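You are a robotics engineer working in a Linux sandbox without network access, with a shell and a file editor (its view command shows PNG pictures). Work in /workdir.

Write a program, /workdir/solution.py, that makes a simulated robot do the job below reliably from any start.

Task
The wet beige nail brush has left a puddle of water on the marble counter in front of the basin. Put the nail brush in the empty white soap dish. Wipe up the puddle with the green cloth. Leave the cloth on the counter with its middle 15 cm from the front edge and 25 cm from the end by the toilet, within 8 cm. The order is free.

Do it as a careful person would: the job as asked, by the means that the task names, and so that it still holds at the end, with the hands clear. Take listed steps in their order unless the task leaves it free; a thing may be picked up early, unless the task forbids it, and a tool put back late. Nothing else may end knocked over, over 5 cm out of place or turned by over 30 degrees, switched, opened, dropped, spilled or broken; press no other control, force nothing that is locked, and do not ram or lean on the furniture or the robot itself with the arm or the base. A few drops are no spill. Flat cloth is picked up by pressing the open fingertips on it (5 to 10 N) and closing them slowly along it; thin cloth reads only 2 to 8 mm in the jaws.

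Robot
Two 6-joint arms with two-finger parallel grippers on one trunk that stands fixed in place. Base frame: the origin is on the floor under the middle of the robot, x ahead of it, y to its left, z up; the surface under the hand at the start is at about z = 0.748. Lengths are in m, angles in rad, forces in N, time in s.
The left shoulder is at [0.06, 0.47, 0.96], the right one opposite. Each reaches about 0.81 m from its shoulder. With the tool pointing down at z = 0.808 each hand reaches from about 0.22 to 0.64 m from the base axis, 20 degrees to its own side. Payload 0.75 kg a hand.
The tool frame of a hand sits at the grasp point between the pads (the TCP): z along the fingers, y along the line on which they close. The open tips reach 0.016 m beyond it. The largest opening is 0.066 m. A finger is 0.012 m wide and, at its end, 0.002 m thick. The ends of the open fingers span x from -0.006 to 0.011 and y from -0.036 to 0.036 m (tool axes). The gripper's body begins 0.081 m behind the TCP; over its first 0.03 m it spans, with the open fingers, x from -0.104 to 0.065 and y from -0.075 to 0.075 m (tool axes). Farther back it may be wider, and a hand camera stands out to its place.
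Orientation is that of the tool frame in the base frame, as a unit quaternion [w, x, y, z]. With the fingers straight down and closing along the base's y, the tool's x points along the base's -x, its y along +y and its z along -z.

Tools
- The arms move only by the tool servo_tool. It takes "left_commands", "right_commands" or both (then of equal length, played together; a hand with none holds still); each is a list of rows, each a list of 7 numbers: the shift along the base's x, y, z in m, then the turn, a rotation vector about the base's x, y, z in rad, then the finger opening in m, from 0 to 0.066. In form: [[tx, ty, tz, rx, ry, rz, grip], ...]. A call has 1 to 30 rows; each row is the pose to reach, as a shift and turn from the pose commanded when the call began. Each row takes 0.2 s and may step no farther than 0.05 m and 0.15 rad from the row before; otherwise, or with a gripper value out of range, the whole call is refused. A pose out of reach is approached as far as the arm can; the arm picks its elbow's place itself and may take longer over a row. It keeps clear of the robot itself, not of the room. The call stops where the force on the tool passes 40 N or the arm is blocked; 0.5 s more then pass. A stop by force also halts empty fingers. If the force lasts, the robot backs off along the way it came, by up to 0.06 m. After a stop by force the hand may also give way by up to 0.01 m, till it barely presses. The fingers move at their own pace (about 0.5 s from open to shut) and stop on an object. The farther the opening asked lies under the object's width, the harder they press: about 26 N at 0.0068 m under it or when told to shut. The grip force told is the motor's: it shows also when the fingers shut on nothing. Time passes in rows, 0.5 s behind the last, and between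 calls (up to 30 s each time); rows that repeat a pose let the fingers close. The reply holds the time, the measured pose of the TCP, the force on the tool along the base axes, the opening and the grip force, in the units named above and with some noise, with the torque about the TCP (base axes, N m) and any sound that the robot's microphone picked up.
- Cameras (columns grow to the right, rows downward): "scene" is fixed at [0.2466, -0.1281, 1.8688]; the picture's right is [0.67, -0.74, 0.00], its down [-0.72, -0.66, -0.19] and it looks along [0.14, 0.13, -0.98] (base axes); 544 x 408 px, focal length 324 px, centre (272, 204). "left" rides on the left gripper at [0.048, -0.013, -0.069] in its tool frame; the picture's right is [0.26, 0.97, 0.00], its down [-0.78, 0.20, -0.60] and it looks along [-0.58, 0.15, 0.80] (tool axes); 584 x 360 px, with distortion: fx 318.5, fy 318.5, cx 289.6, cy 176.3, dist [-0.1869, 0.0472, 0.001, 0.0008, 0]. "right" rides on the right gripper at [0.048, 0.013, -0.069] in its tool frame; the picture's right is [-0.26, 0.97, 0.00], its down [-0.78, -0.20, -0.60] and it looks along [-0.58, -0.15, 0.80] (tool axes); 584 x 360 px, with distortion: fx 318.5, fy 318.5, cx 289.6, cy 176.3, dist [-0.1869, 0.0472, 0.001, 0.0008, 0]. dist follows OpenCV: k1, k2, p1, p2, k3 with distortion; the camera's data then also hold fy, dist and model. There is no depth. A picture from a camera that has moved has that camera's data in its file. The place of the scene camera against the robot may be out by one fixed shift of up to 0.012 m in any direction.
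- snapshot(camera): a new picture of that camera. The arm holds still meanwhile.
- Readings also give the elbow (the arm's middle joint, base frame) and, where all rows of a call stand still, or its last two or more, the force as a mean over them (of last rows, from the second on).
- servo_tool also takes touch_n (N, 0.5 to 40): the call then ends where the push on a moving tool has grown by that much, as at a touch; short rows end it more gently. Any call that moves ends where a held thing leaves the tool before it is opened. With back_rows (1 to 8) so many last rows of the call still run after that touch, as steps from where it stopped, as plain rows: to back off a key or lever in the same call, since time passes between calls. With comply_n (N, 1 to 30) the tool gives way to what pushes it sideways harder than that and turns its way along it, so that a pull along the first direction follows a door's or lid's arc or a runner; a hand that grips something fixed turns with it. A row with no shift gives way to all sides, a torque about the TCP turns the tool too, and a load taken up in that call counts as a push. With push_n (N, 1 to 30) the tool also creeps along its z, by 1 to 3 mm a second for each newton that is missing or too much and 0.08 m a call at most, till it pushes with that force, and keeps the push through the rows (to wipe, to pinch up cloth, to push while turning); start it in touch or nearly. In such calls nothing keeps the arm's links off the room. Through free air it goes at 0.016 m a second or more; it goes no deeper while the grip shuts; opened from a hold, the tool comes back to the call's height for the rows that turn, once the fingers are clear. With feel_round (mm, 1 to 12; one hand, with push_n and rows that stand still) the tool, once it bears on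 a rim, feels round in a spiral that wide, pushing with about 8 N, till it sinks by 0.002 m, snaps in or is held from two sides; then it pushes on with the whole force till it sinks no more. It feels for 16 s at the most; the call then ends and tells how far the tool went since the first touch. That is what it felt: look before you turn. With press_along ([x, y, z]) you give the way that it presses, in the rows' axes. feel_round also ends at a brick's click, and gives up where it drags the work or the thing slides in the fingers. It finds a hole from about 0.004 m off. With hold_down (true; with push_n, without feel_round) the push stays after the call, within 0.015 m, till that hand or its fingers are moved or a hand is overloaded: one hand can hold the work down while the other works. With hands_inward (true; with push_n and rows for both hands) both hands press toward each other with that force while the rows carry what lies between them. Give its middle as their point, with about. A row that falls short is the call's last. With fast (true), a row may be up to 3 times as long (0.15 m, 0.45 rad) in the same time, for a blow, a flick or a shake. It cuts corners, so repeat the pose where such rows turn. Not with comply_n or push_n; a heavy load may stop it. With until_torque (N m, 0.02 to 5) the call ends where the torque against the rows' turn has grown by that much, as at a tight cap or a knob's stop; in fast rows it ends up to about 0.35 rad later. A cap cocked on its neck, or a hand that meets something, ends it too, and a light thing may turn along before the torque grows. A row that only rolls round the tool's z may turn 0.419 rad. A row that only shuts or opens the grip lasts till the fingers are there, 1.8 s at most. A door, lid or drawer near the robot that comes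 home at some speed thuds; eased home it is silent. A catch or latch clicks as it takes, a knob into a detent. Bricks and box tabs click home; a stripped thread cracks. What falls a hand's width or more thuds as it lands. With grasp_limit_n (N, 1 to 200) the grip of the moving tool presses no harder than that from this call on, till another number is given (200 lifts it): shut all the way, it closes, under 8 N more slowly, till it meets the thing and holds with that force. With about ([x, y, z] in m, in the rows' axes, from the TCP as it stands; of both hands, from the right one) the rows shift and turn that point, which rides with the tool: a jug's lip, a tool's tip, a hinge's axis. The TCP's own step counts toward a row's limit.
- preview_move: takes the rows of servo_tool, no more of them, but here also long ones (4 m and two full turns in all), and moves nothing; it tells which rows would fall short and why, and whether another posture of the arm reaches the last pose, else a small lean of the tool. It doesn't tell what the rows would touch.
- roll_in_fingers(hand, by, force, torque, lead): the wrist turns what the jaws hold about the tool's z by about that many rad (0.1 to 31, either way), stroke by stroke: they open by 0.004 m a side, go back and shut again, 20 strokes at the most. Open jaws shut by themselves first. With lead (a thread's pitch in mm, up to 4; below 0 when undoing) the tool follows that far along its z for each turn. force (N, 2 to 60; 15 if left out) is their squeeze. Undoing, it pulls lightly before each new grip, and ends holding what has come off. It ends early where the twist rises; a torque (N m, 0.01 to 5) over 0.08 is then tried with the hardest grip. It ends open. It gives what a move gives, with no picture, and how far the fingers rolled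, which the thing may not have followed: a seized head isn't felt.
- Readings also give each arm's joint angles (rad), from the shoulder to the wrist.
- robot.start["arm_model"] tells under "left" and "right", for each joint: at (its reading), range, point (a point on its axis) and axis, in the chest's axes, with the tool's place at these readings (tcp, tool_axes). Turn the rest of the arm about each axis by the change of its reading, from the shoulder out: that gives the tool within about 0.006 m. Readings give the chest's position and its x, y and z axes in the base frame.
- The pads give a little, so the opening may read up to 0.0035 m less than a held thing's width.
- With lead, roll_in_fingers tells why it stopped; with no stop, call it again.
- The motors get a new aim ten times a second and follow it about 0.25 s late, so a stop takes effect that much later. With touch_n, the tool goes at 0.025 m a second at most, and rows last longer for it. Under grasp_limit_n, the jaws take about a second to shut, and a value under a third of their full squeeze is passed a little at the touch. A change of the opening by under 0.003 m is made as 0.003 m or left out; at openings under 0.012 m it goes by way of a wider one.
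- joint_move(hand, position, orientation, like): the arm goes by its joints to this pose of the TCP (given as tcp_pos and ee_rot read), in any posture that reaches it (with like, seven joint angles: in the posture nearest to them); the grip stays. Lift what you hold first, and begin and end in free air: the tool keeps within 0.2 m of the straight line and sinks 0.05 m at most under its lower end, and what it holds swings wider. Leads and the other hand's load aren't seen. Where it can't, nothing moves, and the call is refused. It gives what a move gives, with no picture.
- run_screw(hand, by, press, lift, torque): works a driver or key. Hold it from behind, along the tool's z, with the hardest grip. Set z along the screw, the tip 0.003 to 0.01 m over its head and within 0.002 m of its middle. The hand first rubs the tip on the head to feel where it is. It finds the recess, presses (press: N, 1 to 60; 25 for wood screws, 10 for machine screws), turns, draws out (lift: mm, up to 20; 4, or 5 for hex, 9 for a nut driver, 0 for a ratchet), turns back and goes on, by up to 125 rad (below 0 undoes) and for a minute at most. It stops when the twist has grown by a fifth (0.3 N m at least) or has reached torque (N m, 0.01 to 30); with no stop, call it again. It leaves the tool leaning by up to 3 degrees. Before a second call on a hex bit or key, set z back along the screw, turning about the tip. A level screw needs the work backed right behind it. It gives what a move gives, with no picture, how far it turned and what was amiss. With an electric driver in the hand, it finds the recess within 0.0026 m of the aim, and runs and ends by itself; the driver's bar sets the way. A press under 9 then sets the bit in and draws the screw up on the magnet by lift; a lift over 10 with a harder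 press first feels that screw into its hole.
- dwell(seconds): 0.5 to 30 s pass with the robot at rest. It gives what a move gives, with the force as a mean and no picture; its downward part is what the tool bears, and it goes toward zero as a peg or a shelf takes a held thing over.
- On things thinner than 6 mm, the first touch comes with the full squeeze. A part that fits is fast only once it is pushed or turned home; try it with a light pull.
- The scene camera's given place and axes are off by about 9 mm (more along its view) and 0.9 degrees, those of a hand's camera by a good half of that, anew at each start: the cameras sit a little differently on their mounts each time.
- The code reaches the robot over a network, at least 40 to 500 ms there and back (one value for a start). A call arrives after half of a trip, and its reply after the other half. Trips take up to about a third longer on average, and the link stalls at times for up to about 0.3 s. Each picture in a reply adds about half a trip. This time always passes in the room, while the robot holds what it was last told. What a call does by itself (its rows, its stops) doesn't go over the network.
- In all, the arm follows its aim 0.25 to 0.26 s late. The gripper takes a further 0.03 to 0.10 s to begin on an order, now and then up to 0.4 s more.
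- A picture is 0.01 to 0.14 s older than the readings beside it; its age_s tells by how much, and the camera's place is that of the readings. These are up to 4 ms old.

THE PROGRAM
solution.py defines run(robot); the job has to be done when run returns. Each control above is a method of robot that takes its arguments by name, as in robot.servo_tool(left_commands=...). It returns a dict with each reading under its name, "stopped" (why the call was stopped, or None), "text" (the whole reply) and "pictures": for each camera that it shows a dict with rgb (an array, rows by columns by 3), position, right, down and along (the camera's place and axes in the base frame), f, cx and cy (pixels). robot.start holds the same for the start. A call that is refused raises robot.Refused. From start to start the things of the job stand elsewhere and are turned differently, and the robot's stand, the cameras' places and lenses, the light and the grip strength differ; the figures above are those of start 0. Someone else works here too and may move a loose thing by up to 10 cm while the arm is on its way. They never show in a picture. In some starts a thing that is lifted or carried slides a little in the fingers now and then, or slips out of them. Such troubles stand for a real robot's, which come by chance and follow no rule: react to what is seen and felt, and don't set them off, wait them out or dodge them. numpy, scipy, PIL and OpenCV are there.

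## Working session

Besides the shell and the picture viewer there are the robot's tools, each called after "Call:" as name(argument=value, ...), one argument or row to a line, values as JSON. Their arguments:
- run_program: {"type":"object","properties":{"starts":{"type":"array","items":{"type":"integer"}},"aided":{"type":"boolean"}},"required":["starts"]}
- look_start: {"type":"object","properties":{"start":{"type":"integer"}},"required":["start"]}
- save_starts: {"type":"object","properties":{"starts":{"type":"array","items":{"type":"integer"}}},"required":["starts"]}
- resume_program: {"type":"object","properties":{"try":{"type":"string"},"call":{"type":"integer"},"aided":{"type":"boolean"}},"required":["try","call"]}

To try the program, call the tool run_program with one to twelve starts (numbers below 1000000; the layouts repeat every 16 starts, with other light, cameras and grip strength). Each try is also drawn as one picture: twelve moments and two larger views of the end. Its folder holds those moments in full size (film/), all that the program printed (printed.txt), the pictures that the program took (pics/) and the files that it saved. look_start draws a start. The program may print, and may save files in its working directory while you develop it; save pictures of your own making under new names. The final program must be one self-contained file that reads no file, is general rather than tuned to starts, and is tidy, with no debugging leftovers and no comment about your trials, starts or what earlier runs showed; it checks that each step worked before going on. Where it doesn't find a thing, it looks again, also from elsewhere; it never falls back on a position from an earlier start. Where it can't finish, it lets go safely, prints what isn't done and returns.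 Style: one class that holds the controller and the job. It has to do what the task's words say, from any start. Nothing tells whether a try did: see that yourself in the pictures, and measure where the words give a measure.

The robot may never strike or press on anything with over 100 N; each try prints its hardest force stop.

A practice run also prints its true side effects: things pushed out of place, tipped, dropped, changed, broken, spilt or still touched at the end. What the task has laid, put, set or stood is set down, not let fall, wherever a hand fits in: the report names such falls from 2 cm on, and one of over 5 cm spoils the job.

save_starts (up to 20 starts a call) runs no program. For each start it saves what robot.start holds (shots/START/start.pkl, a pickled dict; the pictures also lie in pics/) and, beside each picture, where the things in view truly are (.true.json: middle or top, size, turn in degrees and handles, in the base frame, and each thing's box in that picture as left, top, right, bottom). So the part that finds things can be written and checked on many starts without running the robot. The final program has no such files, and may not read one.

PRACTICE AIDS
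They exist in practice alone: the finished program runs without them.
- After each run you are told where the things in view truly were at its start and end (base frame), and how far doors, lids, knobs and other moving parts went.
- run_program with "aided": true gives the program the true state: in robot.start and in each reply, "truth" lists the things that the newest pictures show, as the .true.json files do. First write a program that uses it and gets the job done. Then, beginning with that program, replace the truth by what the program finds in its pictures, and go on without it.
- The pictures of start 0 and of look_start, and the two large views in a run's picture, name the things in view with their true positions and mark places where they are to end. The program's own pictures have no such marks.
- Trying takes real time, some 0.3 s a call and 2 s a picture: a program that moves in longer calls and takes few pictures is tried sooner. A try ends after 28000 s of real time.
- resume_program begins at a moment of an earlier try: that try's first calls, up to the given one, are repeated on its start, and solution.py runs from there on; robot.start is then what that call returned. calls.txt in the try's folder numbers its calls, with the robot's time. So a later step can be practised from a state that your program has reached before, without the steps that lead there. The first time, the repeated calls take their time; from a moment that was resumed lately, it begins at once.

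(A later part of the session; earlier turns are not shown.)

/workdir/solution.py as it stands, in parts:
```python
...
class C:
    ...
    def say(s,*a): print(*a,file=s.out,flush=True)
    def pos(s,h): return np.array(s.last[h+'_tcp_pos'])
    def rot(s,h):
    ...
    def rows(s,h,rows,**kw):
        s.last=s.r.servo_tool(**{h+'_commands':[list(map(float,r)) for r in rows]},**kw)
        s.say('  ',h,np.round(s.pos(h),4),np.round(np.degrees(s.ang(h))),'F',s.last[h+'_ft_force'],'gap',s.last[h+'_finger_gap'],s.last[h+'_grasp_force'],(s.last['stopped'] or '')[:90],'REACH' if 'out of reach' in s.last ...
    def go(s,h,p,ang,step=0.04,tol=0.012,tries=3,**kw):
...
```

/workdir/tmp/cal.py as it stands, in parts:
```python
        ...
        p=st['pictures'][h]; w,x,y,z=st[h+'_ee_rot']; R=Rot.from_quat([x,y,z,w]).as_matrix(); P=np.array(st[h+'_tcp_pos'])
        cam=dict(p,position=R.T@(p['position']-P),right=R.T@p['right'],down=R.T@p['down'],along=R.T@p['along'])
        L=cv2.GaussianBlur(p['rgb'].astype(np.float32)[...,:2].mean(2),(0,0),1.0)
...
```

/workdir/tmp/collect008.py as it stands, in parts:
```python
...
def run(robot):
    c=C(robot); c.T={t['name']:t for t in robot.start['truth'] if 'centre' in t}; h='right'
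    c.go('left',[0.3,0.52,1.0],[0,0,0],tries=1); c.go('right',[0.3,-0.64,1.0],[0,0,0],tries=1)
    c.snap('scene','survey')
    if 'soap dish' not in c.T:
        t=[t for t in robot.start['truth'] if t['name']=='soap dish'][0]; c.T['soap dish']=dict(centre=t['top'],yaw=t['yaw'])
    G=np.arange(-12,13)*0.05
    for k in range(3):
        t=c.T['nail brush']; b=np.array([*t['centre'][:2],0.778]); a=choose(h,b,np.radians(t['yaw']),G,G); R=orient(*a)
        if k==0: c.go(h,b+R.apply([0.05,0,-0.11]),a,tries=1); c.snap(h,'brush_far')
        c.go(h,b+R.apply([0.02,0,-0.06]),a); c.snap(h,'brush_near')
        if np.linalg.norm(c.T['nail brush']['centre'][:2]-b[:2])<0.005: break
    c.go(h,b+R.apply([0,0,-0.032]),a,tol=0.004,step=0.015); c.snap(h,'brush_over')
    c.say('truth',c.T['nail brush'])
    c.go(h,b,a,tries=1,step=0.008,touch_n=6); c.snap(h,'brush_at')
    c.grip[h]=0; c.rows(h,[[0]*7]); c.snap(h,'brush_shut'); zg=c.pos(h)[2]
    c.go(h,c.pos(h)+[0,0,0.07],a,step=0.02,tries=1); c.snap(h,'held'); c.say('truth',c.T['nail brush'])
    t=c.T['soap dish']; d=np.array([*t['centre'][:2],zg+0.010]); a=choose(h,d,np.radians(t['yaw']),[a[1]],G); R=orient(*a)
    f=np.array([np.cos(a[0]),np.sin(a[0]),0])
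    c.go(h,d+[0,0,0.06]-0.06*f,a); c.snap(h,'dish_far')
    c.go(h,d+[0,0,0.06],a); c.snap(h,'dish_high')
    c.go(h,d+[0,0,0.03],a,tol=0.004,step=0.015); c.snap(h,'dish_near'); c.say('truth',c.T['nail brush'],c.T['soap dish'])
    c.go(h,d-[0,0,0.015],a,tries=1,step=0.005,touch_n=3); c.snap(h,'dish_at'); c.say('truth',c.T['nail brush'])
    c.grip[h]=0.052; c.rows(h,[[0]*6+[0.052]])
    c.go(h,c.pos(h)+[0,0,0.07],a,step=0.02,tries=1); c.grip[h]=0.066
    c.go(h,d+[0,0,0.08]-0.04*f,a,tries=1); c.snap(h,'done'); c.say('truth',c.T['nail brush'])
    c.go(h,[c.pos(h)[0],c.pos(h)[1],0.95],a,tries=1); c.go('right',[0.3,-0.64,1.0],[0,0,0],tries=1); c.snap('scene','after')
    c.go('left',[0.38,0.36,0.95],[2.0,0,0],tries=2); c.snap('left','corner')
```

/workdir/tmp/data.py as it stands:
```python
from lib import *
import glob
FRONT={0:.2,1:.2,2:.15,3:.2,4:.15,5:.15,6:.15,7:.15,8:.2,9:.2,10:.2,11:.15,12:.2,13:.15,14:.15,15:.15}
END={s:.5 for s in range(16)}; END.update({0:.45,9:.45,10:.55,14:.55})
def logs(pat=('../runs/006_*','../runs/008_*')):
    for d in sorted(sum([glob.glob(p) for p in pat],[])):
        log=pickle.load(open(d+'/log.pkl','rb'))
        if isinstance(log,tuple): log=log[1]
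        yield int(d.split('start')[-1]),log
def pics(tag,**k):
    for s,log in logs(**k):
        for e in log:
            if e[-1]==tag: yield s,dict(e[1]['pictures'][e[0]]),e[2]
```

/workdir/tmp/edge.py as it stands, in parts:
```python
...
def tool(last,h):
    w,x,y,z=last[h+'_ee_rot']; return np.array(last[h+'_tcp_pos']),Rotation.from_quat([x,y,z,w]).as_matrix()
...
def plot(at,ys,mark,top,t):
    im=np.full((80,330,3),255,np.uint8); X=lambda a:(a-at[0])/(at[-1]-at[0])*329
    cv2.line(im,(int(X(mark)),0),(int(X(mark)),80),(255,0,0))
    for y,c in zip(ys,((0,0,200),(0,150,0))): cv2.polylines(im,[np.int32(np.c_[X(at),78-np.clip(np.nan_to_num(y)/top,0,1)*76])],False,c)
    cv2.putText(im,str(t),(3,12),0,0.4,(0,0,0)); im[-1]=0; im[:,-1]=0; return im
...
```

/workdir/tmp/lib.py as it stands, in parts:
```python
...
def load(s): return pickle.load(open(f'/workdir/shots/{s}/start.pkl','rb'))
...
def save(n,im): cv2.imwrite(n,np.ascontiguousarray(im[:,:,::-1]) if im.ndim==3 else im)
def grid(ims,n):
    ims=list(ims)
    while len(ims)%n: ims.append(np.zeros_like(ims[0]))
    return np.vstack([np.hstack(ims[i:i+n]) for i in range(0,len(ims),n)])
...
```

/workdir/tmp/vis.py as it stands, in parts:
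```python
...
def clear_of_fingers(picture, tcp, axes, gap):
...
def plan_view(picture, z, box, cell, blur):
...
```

View /workdir/tmp/v.png

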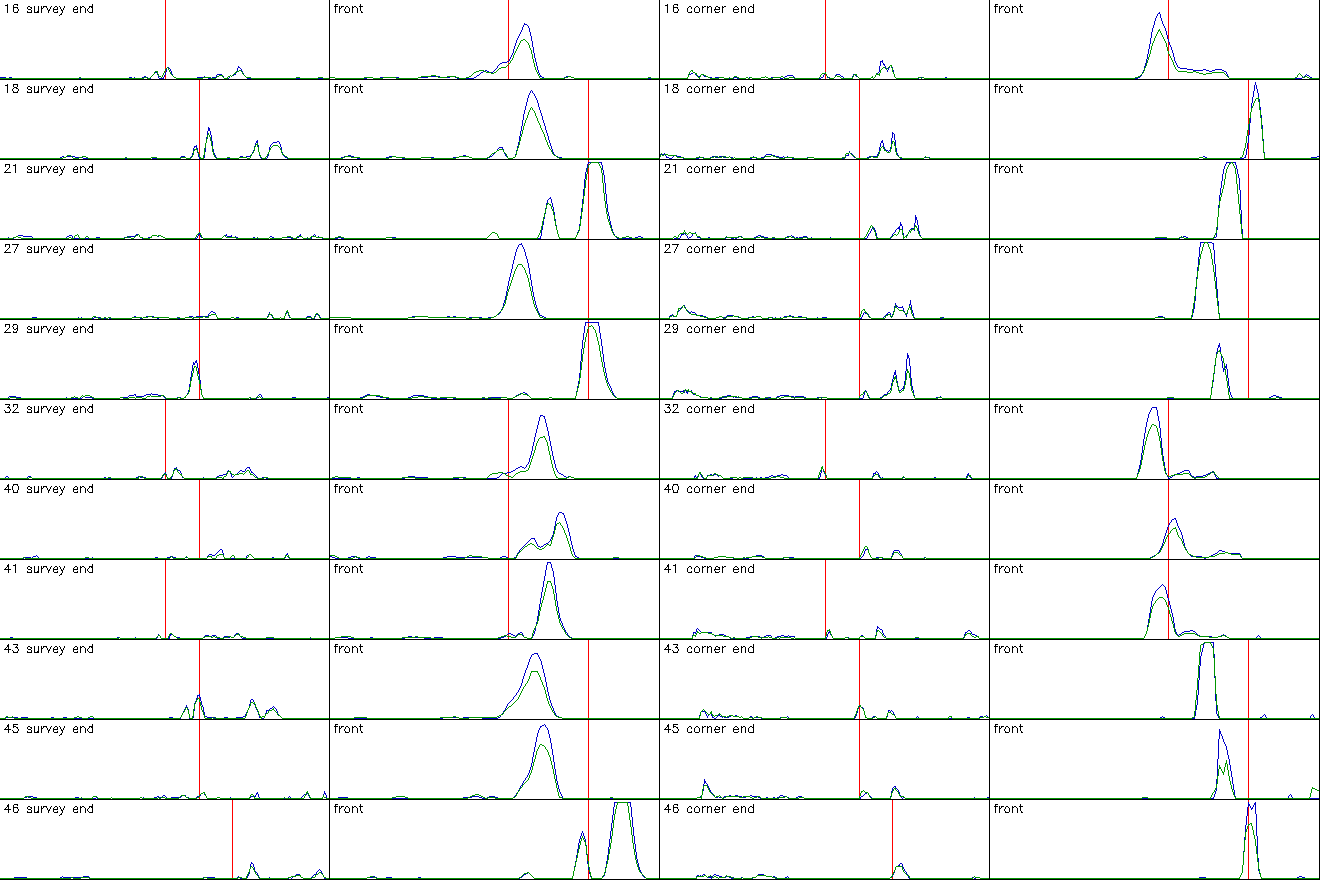

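```bash
cd /workdir/tmp; cat > edge3.py <<'E'
from edge import *
def sharp(view):
    c=np.stack([view['light'],2*view['blue'],2*view['red']],-1); c[~view['seen']]=np.nan
    c=np.stack([c[i:i+c.shape[0]-7] for i in range(8)]).mean(0)[::4]
    step=np.linalg.norm(c[:,8:-4]-c[:,4:-8]-(c[:,12:]-c[:,:-12])/3,axis=-1)
    mid=np.arange(len(step))-len(step)/2
    best=0
    for slope in np.arange(-0.06,0.061,0.015):
        sh=np.array([np.roll(r,int(round(4*slope*m))) for r,m in zip(step,mid)])
        sh[:,(~np.isnan(sh)).sum(0)<12]=0
        best=np.maximum(best,np.nanpercentile(sh,25,axis=0))
    return view['y'][0,6:-6],best
rows=[[] for _ in range(16)]
for j,tag in enumerate(('survey','corner')):
    for i,(s,p,last) in enumerate(pics(tag)):
        f,e=FRONT[s%16],END[s%16]
        if j: p['clear']=clear_of_fingers(p,*tool(last,'left'),0.066)
        v=plan_view(p,0.748,(0.22,0.54,0.10,0.70),0.002,0.0015); at,a=sharp(v); rows[i].append(plot(at,[a],e,0.15,'%d %s end'%(s,tag)))
for s in range(16):
    while len(rows[s])<2: rows[s].append(np.zeros((80,330,3),np.uint8))
    p=load(s)['pictures']['scene']; v=plan_view(p,0.748,(0.22,0.54,0.10,0.70),0.002,0.0015); at,a=sharp(v); rows[s].append(plot(at,[a],END[s],0.15,'%d start'%s))
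save('v.png',grid(sum(rows,[]),3))
E
python -W ignore edge3.py && echo ok
```

```text
ok
```

View /workdir/tmp/v.png

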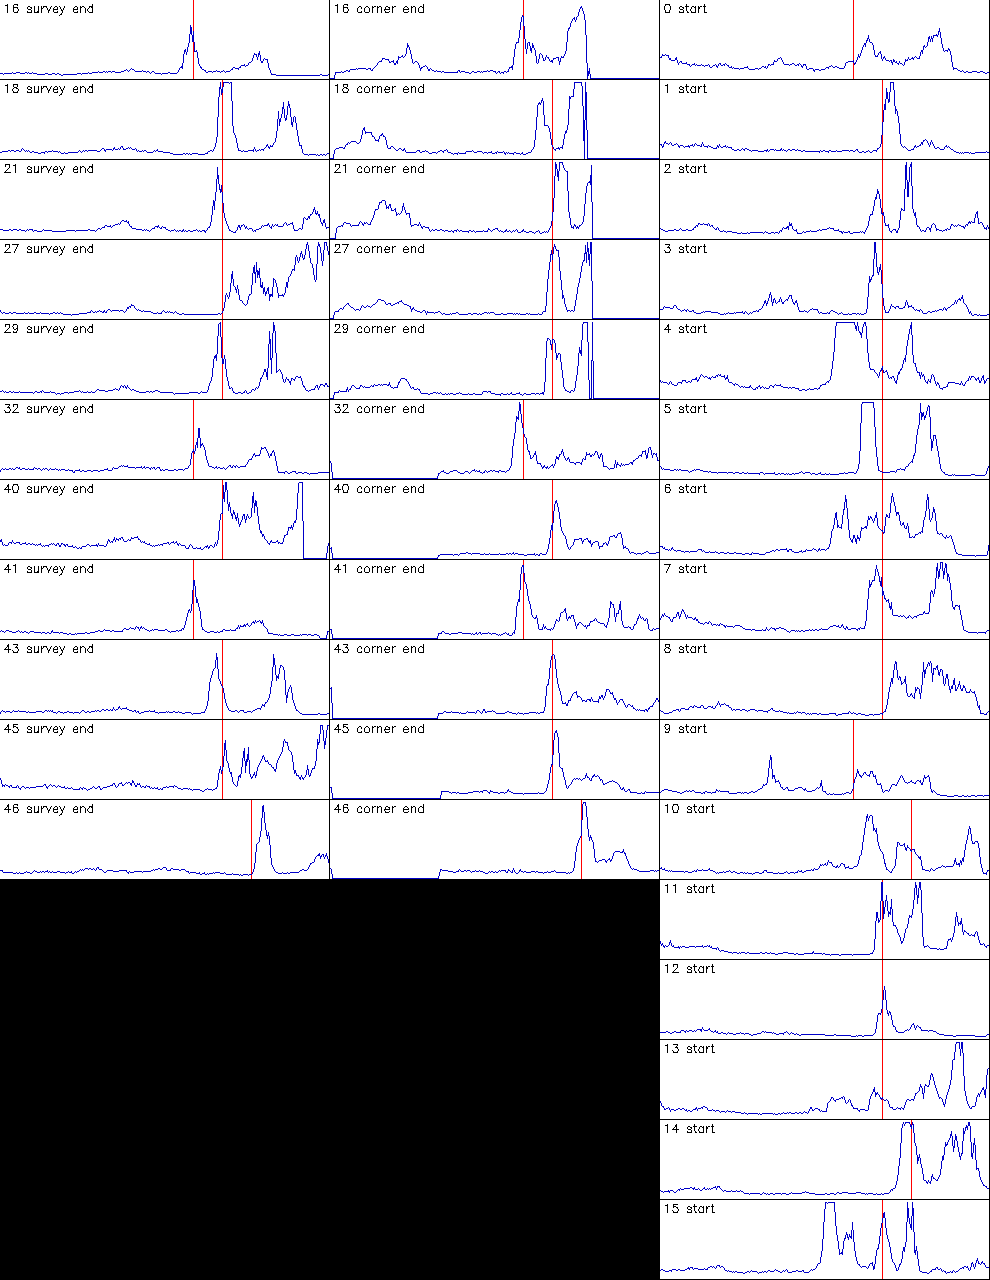

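```bash
cd /workdir; cat > core.py <<'E'
"""Puts the nail brush in the soap dish, wipes up the puddle and leaves the cloth at its place.

A tool pose is a position and (yaw, pitch, roll): all zero is straight down and closing along y,
and a positive pitch points the fingers forward. A thing's pose is (x, y, yaw); a box is
(least x, greatest x, least y, greatest y). All is in the base frame unless it says otherwise.
"""
from itertools import product

import cv2
import numpy as np
from scipy.spatial.transform import Rotation

UP = np.array([0.0, 0.0, 1.0])
COUNTER_Z = 0.748
WORK_AREA = (0.19, 0.62, -0.62, 0.35)
CLOTH_AREA = (0.17, 0.82, -0.40, 0.62)
STRIP_DEPTH = 0.27                    # of the counter in front of the basin
FROM_FRONT, FROM_END = 0.15, 0.25     # where the cloth is to end

# Outlines: size, corner radius, height over the counter, and the tint that sets them off from it.
BRUSH = dict(name="nail brush", length=0.095, width=0.036, corner=0.012, height=0.030, tint="red")
DISH = dict(name="soap dish", length=0.125, width=0.090, corner=0.024, height=0.022, tint="blue")
DISH_FLOOR = 0.009
CARRY_Z = COUNTER_Z + 0.077           # the held brush just clears the dish's rim

HANDS = ("left", "right")
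SHOULDER = {"left": np.array([0.06, 0.47, 0.96]), "right": np.array([0.06, -0.47, 0.96])}
PARK = {"left": (0.30, 0.52, 1.0), "right": (0.30, -0.64, 1.0)}
STAND_X, STAND_Z = 0.187, 0.830       # front and top of the robot's stand, with a margin
OPEN = 0.066
# In tool axes: points on the gripper's hull, the outline of the open +y finger as the hand's
# camera sees it, and the places that this camera may have against its nominal one.
HULL = np.array([(x * (0.010 + 0.3 * back), y * (0.040 + 0.38 * back), -back)
                 for x, y, back in product((-1, 1), (-1, 1), np.linspace(-0.016, 0.081, 25))]
                + list(product((-0.104, 0.075), (-0.04, 0.04), (-0.07,))))
FINGER = np.array([[0.0152, 0.0499, -0.014], [0.0107, 0.0326, 0.016],
                   [-0.0001, 0.0330, 0.016], [-0.0092, 0.0350, -0.014]])
MOUNT_SHIFTS = np.array(list(product(np.arange(-0.015, 0.0151, 0.001), repeat=3)))


# ---------------------------------------------------------------- geometry

def wrap(angle, period=2 * np.pi):
    return (angle + period / 2) % period - period / 2


def level_axes(yaw):
    return Rotation.from_euler("z", yaw).as_matrix()


def tool_axes(yaw, pitch, roll):
    return Rotation.from_euler("ZYX", [yaw, -pitch, roll]).as_matrix() * [-1, 1, -1]


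def bearing(hand, point):
    return np.arctan2(point[1] - SHOULDER[hand][1], point[0] - SHOULDER[hand][0])


def apart(a, b):
    return np.hypot(a[0] - b[0], a[1] - b[1])


def around(point, radius):
    return point[0] - radius, point[0] + radius, point[1] - radius, point[1] + radius


def fits(hand, position, angles):
    """Whether the wrist is within easy reach and the gripper clear of the robot's stand."""
    axes = tool_axes(*angles)
    stretch = np.linalg.norm(position - 0.2 * axes[:, 2] - SHOULDER[hand])
    hull = position + HULL @ axes.T
    return 0.16 < stretch < 0.572 and np.all((hull[:, 0] > STAND_X) | (hull[:, 2] > STAND_Z))


def outline(thing, count=36):
    """Evenly spaced points on a thing's outline and their outward normals, in its own axes."""
    half = np.array([thing["length"], thing["width"]]) / 2 - thing["corner"]
    turn = (np.arange(65) + 0.5) * np.pi / 32
    ring = np.stack([np.cos(turn), np.sin(turn)], -1)
    ring = np.sign(ring) * half + thing["corner"] * ring
    way = np.r_[0, np.cumsum(np.linalg.norm(np.diff(ring, axis=0), axis=1))]
    at = np.linspace(0, way[-1], count, endpoint=False)
    points = np.stack([np.interp(at, way, ring[:, i]) for i in (0, 1)], -1)
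    normals = points - np.clip(points, -half, half)
    return points, normals / np.linalg.norm(normals, axis=1, keepdims=True)


def lies_in(brush, dish, slack=0.0):
    along, across = np.abs((brush[:2] - dish[:2]) @ level_axes(dish[2])[:2, :2])
    swing = BRUSH["length"] / 2 * abs(np.sin(brush[2] - dish[2]))
    return along < 0.012 + slack and across + swing < 0.022 + slack


# ---------------------------------------------------------------- pictures

def project(picture, points):
    offset = points - picture["position"]
    depth = np.maximum(offset @ picture["along"], 1e-3)
    x, y = (np.clip(offset @ picture[axis] / depth, -1.6, 1.6) for axis in ("right", "down"))
    k1, k2, p1, p2, k3 = picture.get("dist", (0, 0, 0, 0, 0))
    r2 = x * x + y * y
    gain = 1 + r2 * (k1 + r2 * (k2 + r2 * k3))
    u = x * gain + 2 * p1 * x * y + p2 * (r2 + 2 * x * x)
    v = y * gain + 2 * p2 * x * y + p1 * (r2 + 2 * y * y)
    return np.stack([picture["cx"] + picture["f"] * u,
                     picture["cy"] + picture.get("fy", picture["f"]) * v], -1).astype(np.float32)


def sample(image, pixels):
    return cv2.remap(image, pixels, None, cv2.INTER_LINEAR, borderMode=cv2.BORDER_CONSTANT)


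def finger_outline(side, gap, stretch=1.0):
    corners = FINGER.copy()
    corners[[0, 3]] = corners[[1, 2]] + stretch * (corners[[0, 3]] - corners[[1, 2]])
    corners[:, 1] = side * (corners[:, 1] - (OPEN - gap) / 2)
    return np.concatenate([np.linspace(a, b, 8, endpoint=False) for a, b in zip(corners, corners[1:])])


def mount_votes(picture, tcp, axes):
    """For each of MOUNT_SHIFTS, how well the open fingers' outline then meets their dark edges."""
    light = np.log(cv2.GaussianBlur(picture["rgb"].astype(np.float32).mean(2), (0, 0), 1.2) + 8)
    votes = 0
    for side in (-1, 1):
        points = tcp + finger_outline(side, OPEN) @ axes.T
        along = np.gradient(project(picture, points), axis=0)
        outward = along[:, ::-1] * np.float32([-side, side]) / np.linalg.norm(along, axis=1, keepdims=True)
        pixels = project(picture, points - (MOUNT_SHIFTS @ axes.T)[:, None])
        step = sample(light, pixels + 2.5 * outward) - sample(light, pixels - 2.5 * outward)
        votes = votes + np.tanh(step / 0.5).mean(1)
    return votes


def free_view(picture, tcp, axes, gap, load):
    """1 where a hand's picture shows neither the fingers nor their load (corners, tool axes), else 0."""
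    hidden = np.zeros(picture["rgb"].shape[:2], np.uint8)
    for side in (-1, 1):
        edge = project(picture, tcp + finger_outline(side, gap, 2.2) @ axes.T)
        far = picture["cx"] + side * 900
        cv2.fillPoly(hidden, [np.int32([[far, edge[0, 1]], *edge, [edge[-1, 0], 900], [far, 900]])], 1)
    if load is not None:
        cv2.fillPoly(hidden, [cv2.convexHull(np.int32(project(picture, tcp + load @ axes.T)))], 1)
    return np.float32(1 - cv2.dilate(hidden, np.ones((11, 11))))


def plan_view(picture, z, box, cell, blur):
    """The picture laid on a level plane (rows along x): tints and light as logarithms, NaN where unseen."""
    x, y = np.meshgrid(np.arange(box[0], box[1], cell), np.arange(box[2], box[3], cell), indexing="ij")
    pixels = project(picture, np.stack([x, y, np.full_like(x, z)], -1))
    seen = sample(picture["free"], pixels) > 0.99
    rgb = sample(cv2.GaussianBlur(picture["rgb"].astype(np.float32), (0, 0), 0.7), pixels) * seen[..., None]
    weight = np.where(seen, cv2.GaussianBlur(np.float32(seen), (0, 0), blur / cell), np.nan)
    r, g, b = np.log(cv2.GaussianBlur(rgb, (0, 0), blur / cell) / weight[..., None] + 4).transpose(2, 0, 1)
    return dict(x=x, y=y, cell=cell, seen=seen, red=r - g, blue=b - (r + g) / 2, light=(r + g + b) / 3)


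def match(picture, thing, box, yaws, cell, raised=0.0):
    """The best pose of a thing's outline in box, and the shares of it that show and that are in sight."""
    pad = int((thing["length"] / 2 + 0.015) / cell) + 2
    wider = np.add(box, pad * cell * np.array([-1, 1, -1, 1]))
    view = plan_view(picture, COUNTER_Z + thing["height"] + raised, wider, cell, 0.8 * cell)
    tint = view[thing["tint"]]
    rows, columns = np.subtract(tint.shape, 2 * pad)
    points, normals = outline(thing)
    found = []
    for yaw in yaws:
        inner, outer = (np.rint((points + reach * normals) @ level_axes(yaw)[:2, :2].T / cell).astype(int) + pad
                        for reach in (-0.002 - cell, 0.002 + cell))
        steps = np.array([tint[a:a + rows, b:b + columns] - tint[c:c + rows, d:d + columns]
                          for (a, b), (c, d) in zip(inner, outer)])
        shown, sight = np.nan_to_num(np.tanh(steps / 0.12)).mean(0), np.isfinite(steps).mean(0)
        merit = cv2.GaussianBlur(shown - 0.2 * sight, (0, 0), 1.0)
        i, j = np.unravel_index(np.argmax(merit), merit.shape)
        pose = np.array([view["x"][i + pad, 0], view["y"][0, j + pad], yaw])
        found.append((merit[i, j], pose, shown[i, j], sight[i, j]))
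    return max(found, key=lambda entry: entry[0])[1:]


def locate(picture, thing, box, raised=0.0, least=0.33):
    """The pose of the brush or the dish, or None unless the least share of its outline shows."""
    pose, _, _ = match(picture, thing, box, np.radians(np.arange(0, 180, 10)), 0.003, raised)
    yaws = pose[2] + np.radians(np.arange(-9, 10, 1.5))
    pose, shown, sight = match(picture, thing, around(pose, 0.008), yaws, 0.001, raised)
    return pose if shown > max(least, 0.45 * sight) else None


def patches(view, mask, least_area):
    """The (x, y) points of each connected patch of mask that lies wholly in the view, the largest first."""
    count, labels = cv2.connectedComponents(np.uint8(mask))
    cut = set(labels[[0, -1]].ravel()) | set(labels[:, [0, -1]].ravel())
    found = [np.c_[view["x"][labels == n], view["y"][labels == n]] for n in range(1, count) if n not in cut]
    return sorted((p for p in found if len(p) * view["cell"] ** 2 > least_area), key=len, reverse=True)


def locate_cloth(picture, box):
    view = plan_view(picture, COUNTER_Z + 0.02, box, 0.002, 0.002)
    found = patches(view, (view["red"] < -0.55) & (view["blue"] < 0.3), 0.002)
    return found[0].mean(0) if found else None


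def wetness(view):
    """How much bluer each cell is than the dry marble is there in that light."""
    tint, light = view["blue"] - 1.5 * view["red"], view["light"]
    x, y = view["x"] - view["x"].mean(), view["y"] - view["y"].mean()
    terms = np.stack([np.ones_like(x), x, y, x * x, x * y, y * y, light, light * x, light * y], -1)
    dry = view["seen"]
    for _ in range(4):
        rest = tint - terms @ np.linalg.lstsq(terms[dry], tint[dry], rcond=None)[0]
        dry = np.abs(rest) < 3.7 * np.median(np.abs(rest[dry])) + 0.005
    return rest


def locate_puddle(picture, box, dish):
    view = plan_view(picture, COUNTER_Z, box, 0.002, 0.004)
    if view["seen"].mean() < 0.1:
        return None
    found = patches(view, wetness(view) > 0.09, 0.001)
    return next((p for p in found if dish is None or apart(p.mean(0), dish) > 0.06), None)


def first_peak(places, strengths, least):
    above = np.flatnonzero(strengths > least)
    return places[above[0] + np.argmax(strengths[above[0]:above[0] + 8])] if above.size else np.nan


def lower_quartile(values, least_count):
    """Of each column; zero where too few of its cells were seen."""
    return np.nanpercentile(np.where(np.isfinite(values).sum(0) < least_count, 0, values), 25, axis=0)


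def locate_corner(picture):
    """x of the counter's front edge and y of its left end: the first long, sharp lines from within."""
    view = plan_view(picture, COUNTER_Z, (0.22, 0.54, 0.30, 0.72), 0.002, 0.0015)
    colour = np.stack([view["light"], 2 * view["blue"], 2 * view["red"]], -1)
    colour = np.mean([colour[i:i - 8:4] for i in range(8)], axis=0)
    sharp = np.linalg.norm(colour[:, 8:-4] - colour[:, 4:-8] - (colour[:, 12:] - colour[:, :-12]) / 3, axis=-1)
    lines = [[np.roll(row, round(slant * (i - len(sharp) / 2))) for i, row in enumerate(sharp)]
             for slant in np.linspace(-0.24, 0.24, 9)]
    strength = np.max([lower_quartile(np.array(line), 12) for line in lines], axis=0)
    end = first_peak(view["y"][0, 6:-6], strength, 0.065)
    if np.isnan(end):
        return np.nan, np.nan
    view = plan_view(picture, COUNTER_Z, (0.10, 0.32, end - 0.22, end - 0.015), 0.002, 0.002)
    blue = view["blue"][::-1].T
    return first_peak(view["x"][::-1, 0][3:-3], lower_quartile(blue[:, 6:] - blue[:, :-6], 30), 0.045), end


class Job:
    """The arms' controller and the job. A step that can't be finished raises RuntimeError."""

    def __init__(self, robot):
        self.robot = robot
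        self.reading = robot.start
        self.grip = dict.fromkeys(HANDS, OPEN)
        self.load = dict.fromkeys(HANDS)
        self.votes = {hand: mount_votes(robot.start["pictures"][hand], self.tcp(hand), self.axes(hand))
                      for hand in HANDS}
        self.dish = None

    # ------------------------------------------------------------ readings and looks

    def tcp(self, hand):
        return np.array(self.reading[hand + "_tcp_pos"])

    def axes(self, hand):
        return Rotation.from_quat(np.roll(self.reading[hand + "_ee_rot"], -1)).as_matrix()

    def angles(self, hand):
        """The yaw is counted from the arm's bearing, as the wrist's last joint turns."""
        yaw, pitch, roll = Rotation.from_matrix(self.axes(hand) * [-1, 1, -1]).as_euler("ZYX")
        toward = bearing(hand, self.tcp(hand))
        return np.array([toward + wrap(yaw - toward), -pitch, roll])

    def gap(self, hand):
        return self.reading[hand + "_finger_gap"]

    def look(self, camera):
        """A new picture; a hand's is set right by the fingers that show in it."""
        picture = dict(self.robot.snapshot(camera=camera)["pictures"][camera])
        if camera == "scene":
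            return dict(picture, free=np.ones(picture["rgb"].shape[:2], np.float32))
        tcp, axes = self.tcp(camera), self.axes(camera)
        if self.gap(camera) > OPEN - 0.002:
            self.votes[camera] += mount_votes(picture, tcp, axes)
        picture["position"] = picture["position"] + axes @ MOUNT_SHIFTS[np.argmax(self.votes[camera])]
        return dict(picture, free=free_view(picture, tcp, axes, self.gap(camera), self.load[camera]))

    def look_at(self, hand, place, yaw=None, height=0.11):
        """A picture from the hand over a place, leaning as little as its reach allows."""
        point = np.array([place[0], place[1], COUNTER_Z + 0.03])
        for pitch in np.arange(0, 0.75, 0.05):
            angles = (bearing(hand, point) if yaw is None else yaw, pitch, 0)
            position = point + tool_axes(*angles) @ [0.45 * height, 0, -height]
            if fits(hand, position, angles):
                break
        self.travel(hand, position, angles)
        return self.look(hand)

    def search(self, name, find):
        """What find makes of the scene picture, else of the hands' pictures along the counter."""
        self.park()
        found = find(self.look("scene"))
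        for y, x in product((-0.05, -0.25, -0.45, 0.15, 0.35), (0.32, 0.55)):
            if found is not None:
                break
            hand = "left" if y > 0 else "right"
            self.park(other(hand))
            found = find(self.look_at(hand, (x, y), height=0.2))
        if found is None:
            raise RuntimeError(f"the {name} wasn't found")
        return found

    # ------------------------------------------------------------ moves

    def servo(self, hand, rows, **options):
        """Plays rows; False if they were stopped."""
        commands = {hand + "_commands": np.array(rows, float).tolist()}
        self.reading = self.robot.servo_tool(**commands, **options)
        return not self.reading["stopped"]

    def move(self, hand, position, angles=None, step=0.04, tolerance=0.012, tries=3, **options):
        """Goes straight to a pose, making up for what the soft joints fall short; False if stopped."""
        angles = self.angles(hand) if angles is None else np.array(angles)
        corrections = 0
        while corrections < tries:
            start, back = self.angles(hand), self.axes(hand).T
            shift, turn = position - self.tcp(hand), angles - start
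            if corrections and np.linalg.norm(shift) < tolerance and np.abs(turn).max() < 0.05:
                break
            count = int(max(np.linalg.norm(shift) / step, np.abs(turn).sum() / 0.14)) + 1
            rows = [[*share * shift, *Rotation.from_matrix(tool_axes(*start + share * turn) @ back).as_rotvec(),
                     self.grip[hand]] for share in np.arange(1, min(count, 20) + 1) / count]
            if not self.servo(hand, rows, **options):
                return False
            corrections += 1 if count <= 20 else 0.25
        return True

    def rise(self, hand, z):
        if self.tcp(hand)[2] < z - 0.008:
            self.move(hand, np.r_[self.tcp(hand)[:2], z], step=0.02, tolerance=0.008)

    def travel(self, hand, position, angles, **options):
        """Goes to a pose through free air, first rising clear of what stands on the counter."""
        self.rise(hand, min(position[2], COUNTER_Z + 0.11))
        return self.move(hand, np.array(position), angles, **options)

    def park(self, *hands):
        for hand in hands or HANDS:
            if np.linalg.norm(self.tcp(hand) - PARK[hand]) > 0.05:
                self.travel(hand, PARK[hand], (0, 0, 0), tolerance=0.04)

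    def set_grip(self, hand, opening):
        self.grip[hand] = opening
        self.servo(hand, [[0, 0, 0, 0, 0, 0, opening]])

    def let_go(self, hand):
        """Opens the hand a little where it is, draws it up and opens it fully."""
        self.load[hand] = None
        self.set_grip(hand, min(self.gap(hand) + 0.018, OPEN) if self.gap(hand) > 0.025 else 0.04)
        self.rise(hand, self.tcp(hand)[2] + 0.04)
        self.set_grip(hand, OPEN)

    def lower_to_touch(self, hand, expected_z):
        """Friction can feign a touch, so one above the expected height counts only if it repeats."""
        for _ in range(5):
            before = self.tcp(hand)
            free = self.move(hand, np.r_[before[:2], expected_z - 0.02], step=0.005, tries=1, touch_n=3)
            z = self.tcp(hand)[2]
            if free or z < expected_z + 0.004 or before[2] - z < 0.002:
                return

    def tool_pose(self, hand, centre, yaw, level=0.0, slides=(0, 0.008, -0.008, 0.016, -0.016, 0.024, -0.024)):
        """The pose that closes across yaw at centre, or slid along it, and is nearest to the pitch level."""
        toward, now = bearing(hand, centre), self.angles(hand)[0]
        headings = toward + wrap(yaw - toward, np.pi) + np.array([-np.pi, 0, np.pi])
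        options = product(headings[np.abs(headings - toward) < 2.4], np.arange(-0.3, 0.51, 0.05),
                          np.arange(-0.25, 0.26, 0.05), slides)

        def cost(option):
            heading, pitch, roll, slide = option
            return (abs(pitch - level) + 2.5 * abs(roll) + 12 * abs(slide)
                    + 0.1 * abs(heading - toward) + 0.05 * abs(heading - now))

        for *angles, slide in sorted(options, key=cost):
            position = centre + slide * level_axes(angles[0])[:, 0]
            if fits(hand, position, angles):
                return position, angles
        return None

    def miss(self, hand, position, angles):
        """How far the hand is from a pose: along its heading, across it, in height and in yaw."""
        return np.abs([*(position - self.tcp(hand)) @ level_axes(angles[0]), angles[0] - self.angles(hand)[0]])

    # ------------------------------------------------------------ the brush

    def raised(self, brush):
        return DISH_FLOOR if apart(brush, self.dish) < 0.045 else 0.0

    def brush_point(self, brush):
        return np.array([brush[0], brush[1], COUNTER_Z + BRUSH["height"] + self.raised(brush)])

    def holds_brush(self, hand):
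        return 0.025 < self.gap(hand) < 0.05

    def find_brush_and_dish(self):
        self.dish = self.search(DISH["name"], lambda picture: locate(picture, DISH, WORK_AREA))
        return self.search(BRUSH["name"], lambda picture: locate(picture, BRUSH, WORK_AREA))

    def take_brush(self, hand, brush):
        """Steers the hand onto the brush, looking after every move, and lifts it.

        Returns the hand's pitch and its place along the brush, or None if it has no hold.
        """
        from_afar = True
        for _ in range(14):
            pose = self.tool_pose(hand, self.brush_point(brush), brush[2])
            if pose is None:
                return None
            position, angles = pose
            along, across, height, turn = self.miss(hand, position, angles)
            slack = 1.7 if height < 0.02 else 1.0
            if from_afar:
                self.travel(hand, position + tool_axes(*angles) @ [0.05, 0, -0.11], angles, tolerance=0.025)
            elif along > 0.01 * slack or across > 0.007 * slack or turn > 0.1 * slack:
                self.travel(hand, position + 0.04 * UP, angles, step=0.02, tolerance=0.006)
            elif self.tcp(hand)[2] > position[2] + 0.004:
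                self.move(hand, np.r_[self.tcp(hand)[:2], position[2]], step=0.008, tries=1, touch_n=6)
            else:
                return self.lift_brush(hand, brush)
            seen = locate(self.look(hand), BRUSH, around(brush, 0.11), self.raised(brush))
            if seen is None and from_afar:
                return None
            from_afar = seen is None or apart(seen, brush) > 0.04
            brush = brush if seen is None else seen
        return None

    def lift_brush(self, hand, brush):
        self.set_grip(hand, 0.0)
        yaw, pitch, _ = self.angles(hand)
        slide, _, above = (self.tcp(hand) - self.brush_point(brush)) @ level_axes(yaw)
        corners = np.array(list(product((-0.05, 0.05), (-0.019, 0.019), (-BRUSH["height"], 0.004))))
        self.load[hand] = (corners - [slide, 0, above]) @ tool_axes(0, pitch, 0)
        if self.holds_brush(hand):
            self.rise(hand, CARRY_Z)
        if self.holds_brush(hand):
            return dict(pitch=pitch, slide=slide, above=above)
        self.let_go(hand)
        return None

    def carry(self, hand, position, angles, **options):
        """Takes the brush along low over the counter; False if it is no longer held."""
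        self.rise(hand, CARRY_Z)
        self.move(hand, np.r_[position[:2], CARRY_Z], angles, step=0.025, **options)
        return self.holds_brush(hand)

    def pose_to_lay(self, hand, hold, place):
        centre = self.brush_point(place) + hold["above"] * UP
        pose = self.tool_pose(hand, centre, place[2], hold["pitch"], [hold["slide"]])
        if pose is None:
            raise RuntimeError("the place for the nail brush is out of reach")
        return pose

    def lay_brush(self, hand, hold, place):
        position, angles = self.pose_to_lay(hand, hold, place)
        if self.carry(hand, position, angles):
            self.lower_to_touch(hand, position[2])

    def side_view(self, hand, position, angles):
        """A place beside position from which most of the dish's rim shows past the held brush."""
        picture = self.look(hand)
        rim = outline(DISH)[0] @ level_axes(self.dish[2])[:, :2].T + [*self.dish[:2], COUNTER_Z + DISH["height"]]

        def merit(place):
            points = self.tcp(hand) + (rim - place) @ tool_axes(*angles) @ self.axes(hand).T
            in_sight = sample(picture["free"], project(picture, points[None])).mean()
            return in_sight - apart(place, position) - 0.3 * apart(place, self.tcp(hand))

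        places = (np.array([position[0] + dx, position[1] + dy, CARRY_Z])
                  for dx, dy in product(np.arange(-0.1, 0.101, 0.02), repeat=2))
        return max((p for p in places if p[0] > STAND_X + 0.06 and fits(hand, p, angles)), key=merit, default=position)

    def put_in_dish(self, hand, hold):
        """Finds the dish from beside it, checks its long sides from over it and lowers the brush.

        Returns False if the brush is still held because the dish wasn't seen.
        """
        for _ in range(4):
            position, angles = self.pose_to_lay(hand, hold, self.dish)
            if not self.carry(hand, self.side_view(hand, position, angles), angles, tolerance=0.008):
                return True
            seen = locate(self.look(hand), DISH, around(self.dish, 0.11), least=0.22)
            if seen is None:
                seen = locate(self.look("scene"), DISH, WORK_AREA)
                if seen is None:
                    return False
            shifted, self.dish = apart(seen, self.dish) > 0.035, seen
            if shifted:
                continue
            position, angles = self.pose_to_lay(hand, hold, self.dish)
            if not self.carry(hand, position, angles):
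                return True
            self.move(hand, position + 0.024 * UP, angles, step=0.01, tolerance=0.004, tries=4)
            yaws = self.dish[2] + np.radians([-4, 0, 4])
            _, shown, sight = match(self.look(hand), DISH, around(self.dish, 0.008), yaws, 0.001)
            if sight < 0.1 or shown > 0.35 * sight:
                self.lower_to_touch(hand, position[2])
                return True
        return False

    def brush_seen_in_dish(self, hand):
        picture = self.look_at(hand, self.dish, self.angles(hand)[0])
        dish = locate(picture, DISH, around(self.dish, 0.05))
        brush = locate(picture, BRUSH, around(self.dish, 0.05), DISH_FLOOR)
        return dish is not None and brush is not None and lies_in(brush, dish)

    def stow_brush(self):
        """The right hand puts the brush in the dish; the left first brings it over if it lies too far."""
        for _ in range(7):
            brush = self.find_brush_and_dish()
            if lies_in(brush, self.dish, -0.004):
                return
            hand = "right" if self.tool_pose("right", self.brush_point(brush), brush[2]) else "left"
            hold = self.take_brush(hand, brush)
            if hold is None:
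                continue
            if hand == "left" or not self.put_in_dish(hand, hold):
                middle = np.array([(0.27, 0.02, 0), (0.37, -0.02, 0), (0.29, -0.08, 0)])
                self.lay_brush(hand, hold, max(middle, key=lambda place: apart(place, self.dish)))
            self.let_go(hand)
            if hand == "right" and self.brush_seen_in_dish(hand):
                return
        raise RuntimeError("the nail brush wouldn't go in the dish")


def other(hand):
    return "left" if hand == "right" else "right"
E
cat > devtail.py <<'E'


# ================================================================ development logging
import pickle as _pickle, time as _time
_out = open('out.txt', 'w')
_log = []
def say(*a): print(*a, file=_out, flush=True)
def _r(a, n=3): return np.round(np.asarray(a, float), n).tolist()
class Proxy:
    def __init__(s, robot):
        s.r = robot; s.start = robot.start; s.Refused = robot.Refused; s.T = {}; s.last = robot.start; s.take(robot.start); s.n = 0
    def take(s, r):
        s.T.update({t['name']: t for t in r.get('truth', []) if 'centre' in t})
    def who(s):
        import sys
        f = sys._getframe(2); names = []
        while f and len(names) < 4:
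            if 'self' in f.f_locals and isinstance(f.f_locals['self'], Job) and f.f_code.co_name not in ('servo', 'look'): names.append(f.f_code.co_name)
            f = f.f_back
        return '<'.join(names[:3])
    def servo_tool(s, **k):
        t0 = _time.time(); r = s.r.servo_tool(**k); s.last = r; s.take(r); s.n += 1
        h = 'left' if 'left_commands' in k else 'right'; rows = k[h + '_commands']
        y, p, ro = Rotation.from_matrix(Rotation.from_quat(np.roll(r[h + '_ee_rot'], -1)).as_matrix() * [-1, 1, -1]).as_euler('ZYX', degrees=True)
        t = {t['name']: t for t in r.get('truth', []) if 'centre' in t}; b = ''
        if 'nail brush' in t and 0.025 < r[h + '_finger_gap'] < 0.05:
            b = 'inhand %s tilt %s' % (_r((np.array(t['nail brush']['centre']) - r[h + '_tcp_pos']) @ level_axes(np.radians(y)) * 1000, 0), t['nail brush']['tilt'])
        say('%3d %5.1f %s n%-2d d%s -> %s %s F%s gap %.4f %s %s %s [%s] %.0fs' % (s.n, r['time'], h[0], len(rows), _r(rows[-1][:3]), _r(r[h + '_tcp_pos'], 4), [int(y), int(-p), int(ro)], _r(r[h + '_ft_force'], 0), r[h + '_finger_gap'], b,
            (r['stopped'] or '')[:110], 'REACH' if 'out of reach' in r['text'] or 'fell short' in r['text'] else '', s.who(), _time.time() - t0))
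        if r.get('sound'): say('      sound', r['sound'])
        return r
    def snapshot(s, **k):
        r = s.r.snapshot(**k); s.take(r); s.n += 1
        say('%3d snap %s #%d [%s]' % (s.n, k['camera'], len(_log), s.who()), [(n[:5], t['centre'], t.get('yaw'), t.get('tilt')) for n, t in s.T.items() if any(u['name'] == n for u in r.get('truth', []))])
        return r
    def __getattr__(s, n): return getattr(s.r, n)
_look = Job.look
def _look2(self, camera):
    p = _look(self, camera); q = dict(p); q['free'] = np.uint8(p['free'])
    _log.append((camera, q, {k: v for k, v in self.reading.items() if k not in ('pictures', 'text')}, dict(self.robot.T), self.robot.who())); return p
Job.look = _look2
_match = match
def match(picture, thing, box, yaws, cell, raised=0.0):
    r = _match(picture, thing, box, yaws, cell, raised)
    if cell < 0.002: say('      %s %s %d shown %.2f sight %.2f' % (thing['name'], _r(r[0][:2]), np.degrees(wrap(r[0][2], np.pi)), r[1], r[2]))
    return r
def _wrap(name):
    f = globals()[name]
    def g(*a, **k):
        r = f(*a, **k)
        say('      %s ->' % name, None if r is None else (_r(r) if np.size(r) < 5 else ('n', len(r), _r(np.min(r, 0)), _r(np.max(r, 0)))))
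        return r
    globals()[name] = g
for _n in ('locate_cloth', 'locate_puddle', 'locate_corner', 'lies_in', 'locate_drops'):
    if _n in globals(): _wrap(_n)
def run(robot):
    p = Proxy(robot)
    try:
        MAIN(p)
    except Exception:
        import traceback; say(traceback.format_exc()); print(traceback.format_exc()[-300:])
    finally:
        _pickle.dump(_log, open('log.pkl', 'wb'))
E
cat > main_brush.py <<'E'
def MAIN(p):
    j = Job(p); j.stow_brush(); say('DONE')
E
cat core.py devtail.py main_brush.py > solution.py; python -c "import solution"; rm -f out.txt
```

```text
(no output)
```

Call:
run_program(
  starts=[32,41,45,46],
  aided=true,
)

```text
start 32: the program ran to its end; ended at 78 s after 75 calls; force stops 0; side effects: none; picture: runs/010_start32/film.png
truly, at the start (base frame, m): nail brush middle [0.248, -0.259, 0.765], turned -167.0 degrees; soap dish top [0.382, -0.428, 0.758], turned -174.0 degrees; green cloth middle [0.688, 0.322, 0.76], its own corners [[0.697, 0.41, 0.752], [0.746, 0.367, 0.754], [0.712, 0.417, 0.752], [0.668, 0.351, 0.757]], 21% lying open; counter front strip top [0.335, -0.25, 0.748], turned -90.0 degrees; soap dish middle [0.382, -0.428, 0.76], turned -174.0 degrees
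truly, at the end (base frame, m): nail brush middle [0.397, -0.426, 0.78], turned -175.0 degrees; soap dish top [0.382, -0.428, 0.758], turned -174.0 degrees; green cloth middle [0.688, 0.322, 0.76], its own corners [[0.697, 0.41, 0.752], [0.746, 0.367, 0.754], [0.712, 0.417, 0.752], [0.668, 0.351, 0.757]], 21% lying open; counter front strip top [0.335, -0.25, 0.748], turned -90.0 degrees; soap dish middle [0.382, -0.428, 0.76], turned -174.0 degrees; top vanity drawer middle [0.497, -0.633, 0.653], slid to 0.0 (shut 0.0, open 0.575)
truly, parts that move: top vanity drawer slides from 0 (shut) to 575 (open) mm: 0 at the start, 0 to 0 on the way, 0 at the end

start 41: the program ran to its end; ended at 40 s after 29 calls; force stops 0; side effects: none; picture: runs/010_start41/film.png
truly, at the start (base frame, m): nail brush middle [0.237, -0.372, 0.765], turned 135.0 degrees; soap dish top [0.438, -0.354, 0.758], turned -119.0 degrees; green cloth middle [0.688, 0.322, 0.76], its own corners [[0.697, 0.41, 0.752], [0.746, 0.367, 0.754], [0.712, 0.417, 0.752], [0.668, 0.351, 0.757]], 21% lying open; counter front strip top [0.335, -0.25, 0.748], turned -90.0 degrees; soap dish middle [0.438, -0.354, 0.76], turned -119.0 degrees
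truly, at the end (base frame, m): nail brush middle [0.443, -0.355, 0.774], turned -115.0 degrees; soap dish top [0.438, -0.354, 0.758], turned -119.0 degrees; green cloth middle [0.688, 0.322, 0.76], its own corners [[0.697, 0.41, 0.752], [0.746, 0.367, 0.754], [0.712, 0.417, 0.752], [0.668, 0.351, 0.757]], 21% lying open; counter front strip top [0.335, -0.25, 0.748], turned -90.0 degrees; soap dish middle [0.438, -0.354, 0.76], turned -119.0 degrees
truly, parts that move: top vanity drawer slides from 0 (shut) to 575 (open) mm: 0 at the start, 0 to 0 on the way, 0 at the end

start 45: the program ran to its end; ended at 47 s after 36 calls; force stops 0; side effects: none; picture: runs/010_start45/film.png
truly, at the start (base frame, m): nail brush middle [0.236, -0.161, 0.765], turned -51.0 degrees; soap dish top [0.276, -0.432, 0.758], turned -145.0 degrees; green cloth middle [0.638, 0.372, 0.76], its own corners [[0.647, 0.46, 0.752], [0.696, 0.417, 0.754], [0.662, 0.467, 0.752], [0.618, 0.401, 0.757]], 21% lying open; counter front strip top [0.285, -0.2, 0.748], turned -90.0 degrees; tap lever middle [0.798, 0.197, 0.844], turned to -0.0 degrees (shut 0.0, open 40.0); white tray middle [0.73, 0.4, 0.756], turned -88.0 degrees; tap temperature dial middle [0.817, 0.196, 0.836], turned to 0.0 degrees (shut 0.0, open 90.0); soap dish middle [0.276, -0.432, 0.76], turned -145.0 degrees
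truly, at the end (base frame, m): nail brush middle [0.276, -0.431, 0.774], turned -143.0 degrees; soap dish top [0.276, -0.432, 0.758], turned -145.0 degrees; green cloth middle [0.638, 0.372, 0.76], its own corners [[0.647, 0.46, 0.752], [0.696, 0.417, 0.754], [0.662, 0.467, 0.752], [0.618, 0.401, 0.757]], 21% lying open; counter front strip top [0.285, -0.2, 0.748], turned -90.0 degrees; soap dish middle [0.276, -0.432, 0.76], turned -145.0 degrees; blue cloth middle [0.559, -0.734, 0.749], its own corners [[0.412, -0.879, 0.749], [0.693, -0.881, 0.749], [0.701, -0.598, 0.749], [0.42, -0.595, 0.749]], 100% lying open
truly, parts that move: tap lever turns from 0 (shut) to 40 (open) degrees: -0 at the start, -0 to -0 on the way, -0 at the end; tap temperature dial turns from 0 (shut) to 90 (open) degrees: 0 at the start, 0 to 0 on the way, 0 at the end

start 46: the program ran to its end; ended at 106 s after 75 calls; force stops 0; side effects: none; picture: runs/010_start46/film.png
truly, at the start (base frame, m): nail brush middle [0.346, 0.073, 0.765], turned -129.0 degrees; soap dish top [0.424, -0.157, 0.758], turned -155.0 degrees; green cloth middle [0.638, 0.422, 0.76], its own corners [[0.647, 0.51, 0.752], [0.696, 0.467, 0.754], [0.662, 0.517, 0.752], [0.618, 0.451, 0.757]], 21% lying open; counter front strip top [0.285, -0.15, 0.748], turned -90.0 degrees; soap dish middle [0.424, -0.157, 0.76], turned -155.0 degrees
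truly, at the end (base frame, m): nail brush middle [0.425, -0.159, 0.774], turned -156.0 degrees; soap dish top [0.424, -0.157, 0.758], turned -155.0 degrees; green cloth middle [0.638, 0.422, 0.76], its own corners [[0.647, 0.51, 0.752], [0.696, 0.467, 0.754], [0.662, 0.517, 0.752], [0.618, 0.451, 0.757]], 21% lying open; soap dish middle [0.424, -0.157, 0.76], turned -155.0 degrees
truly, parts that move: pop-up drain stopper slides from 0 (shut) to 10 (open) mm: -0 at the start, -0 to -0 on the way, -0 at the end; tap lever turns from 0 (shut) to 40 (open) degrees: -0 at the start, -0 to -0 on the way, -0 at the end
```

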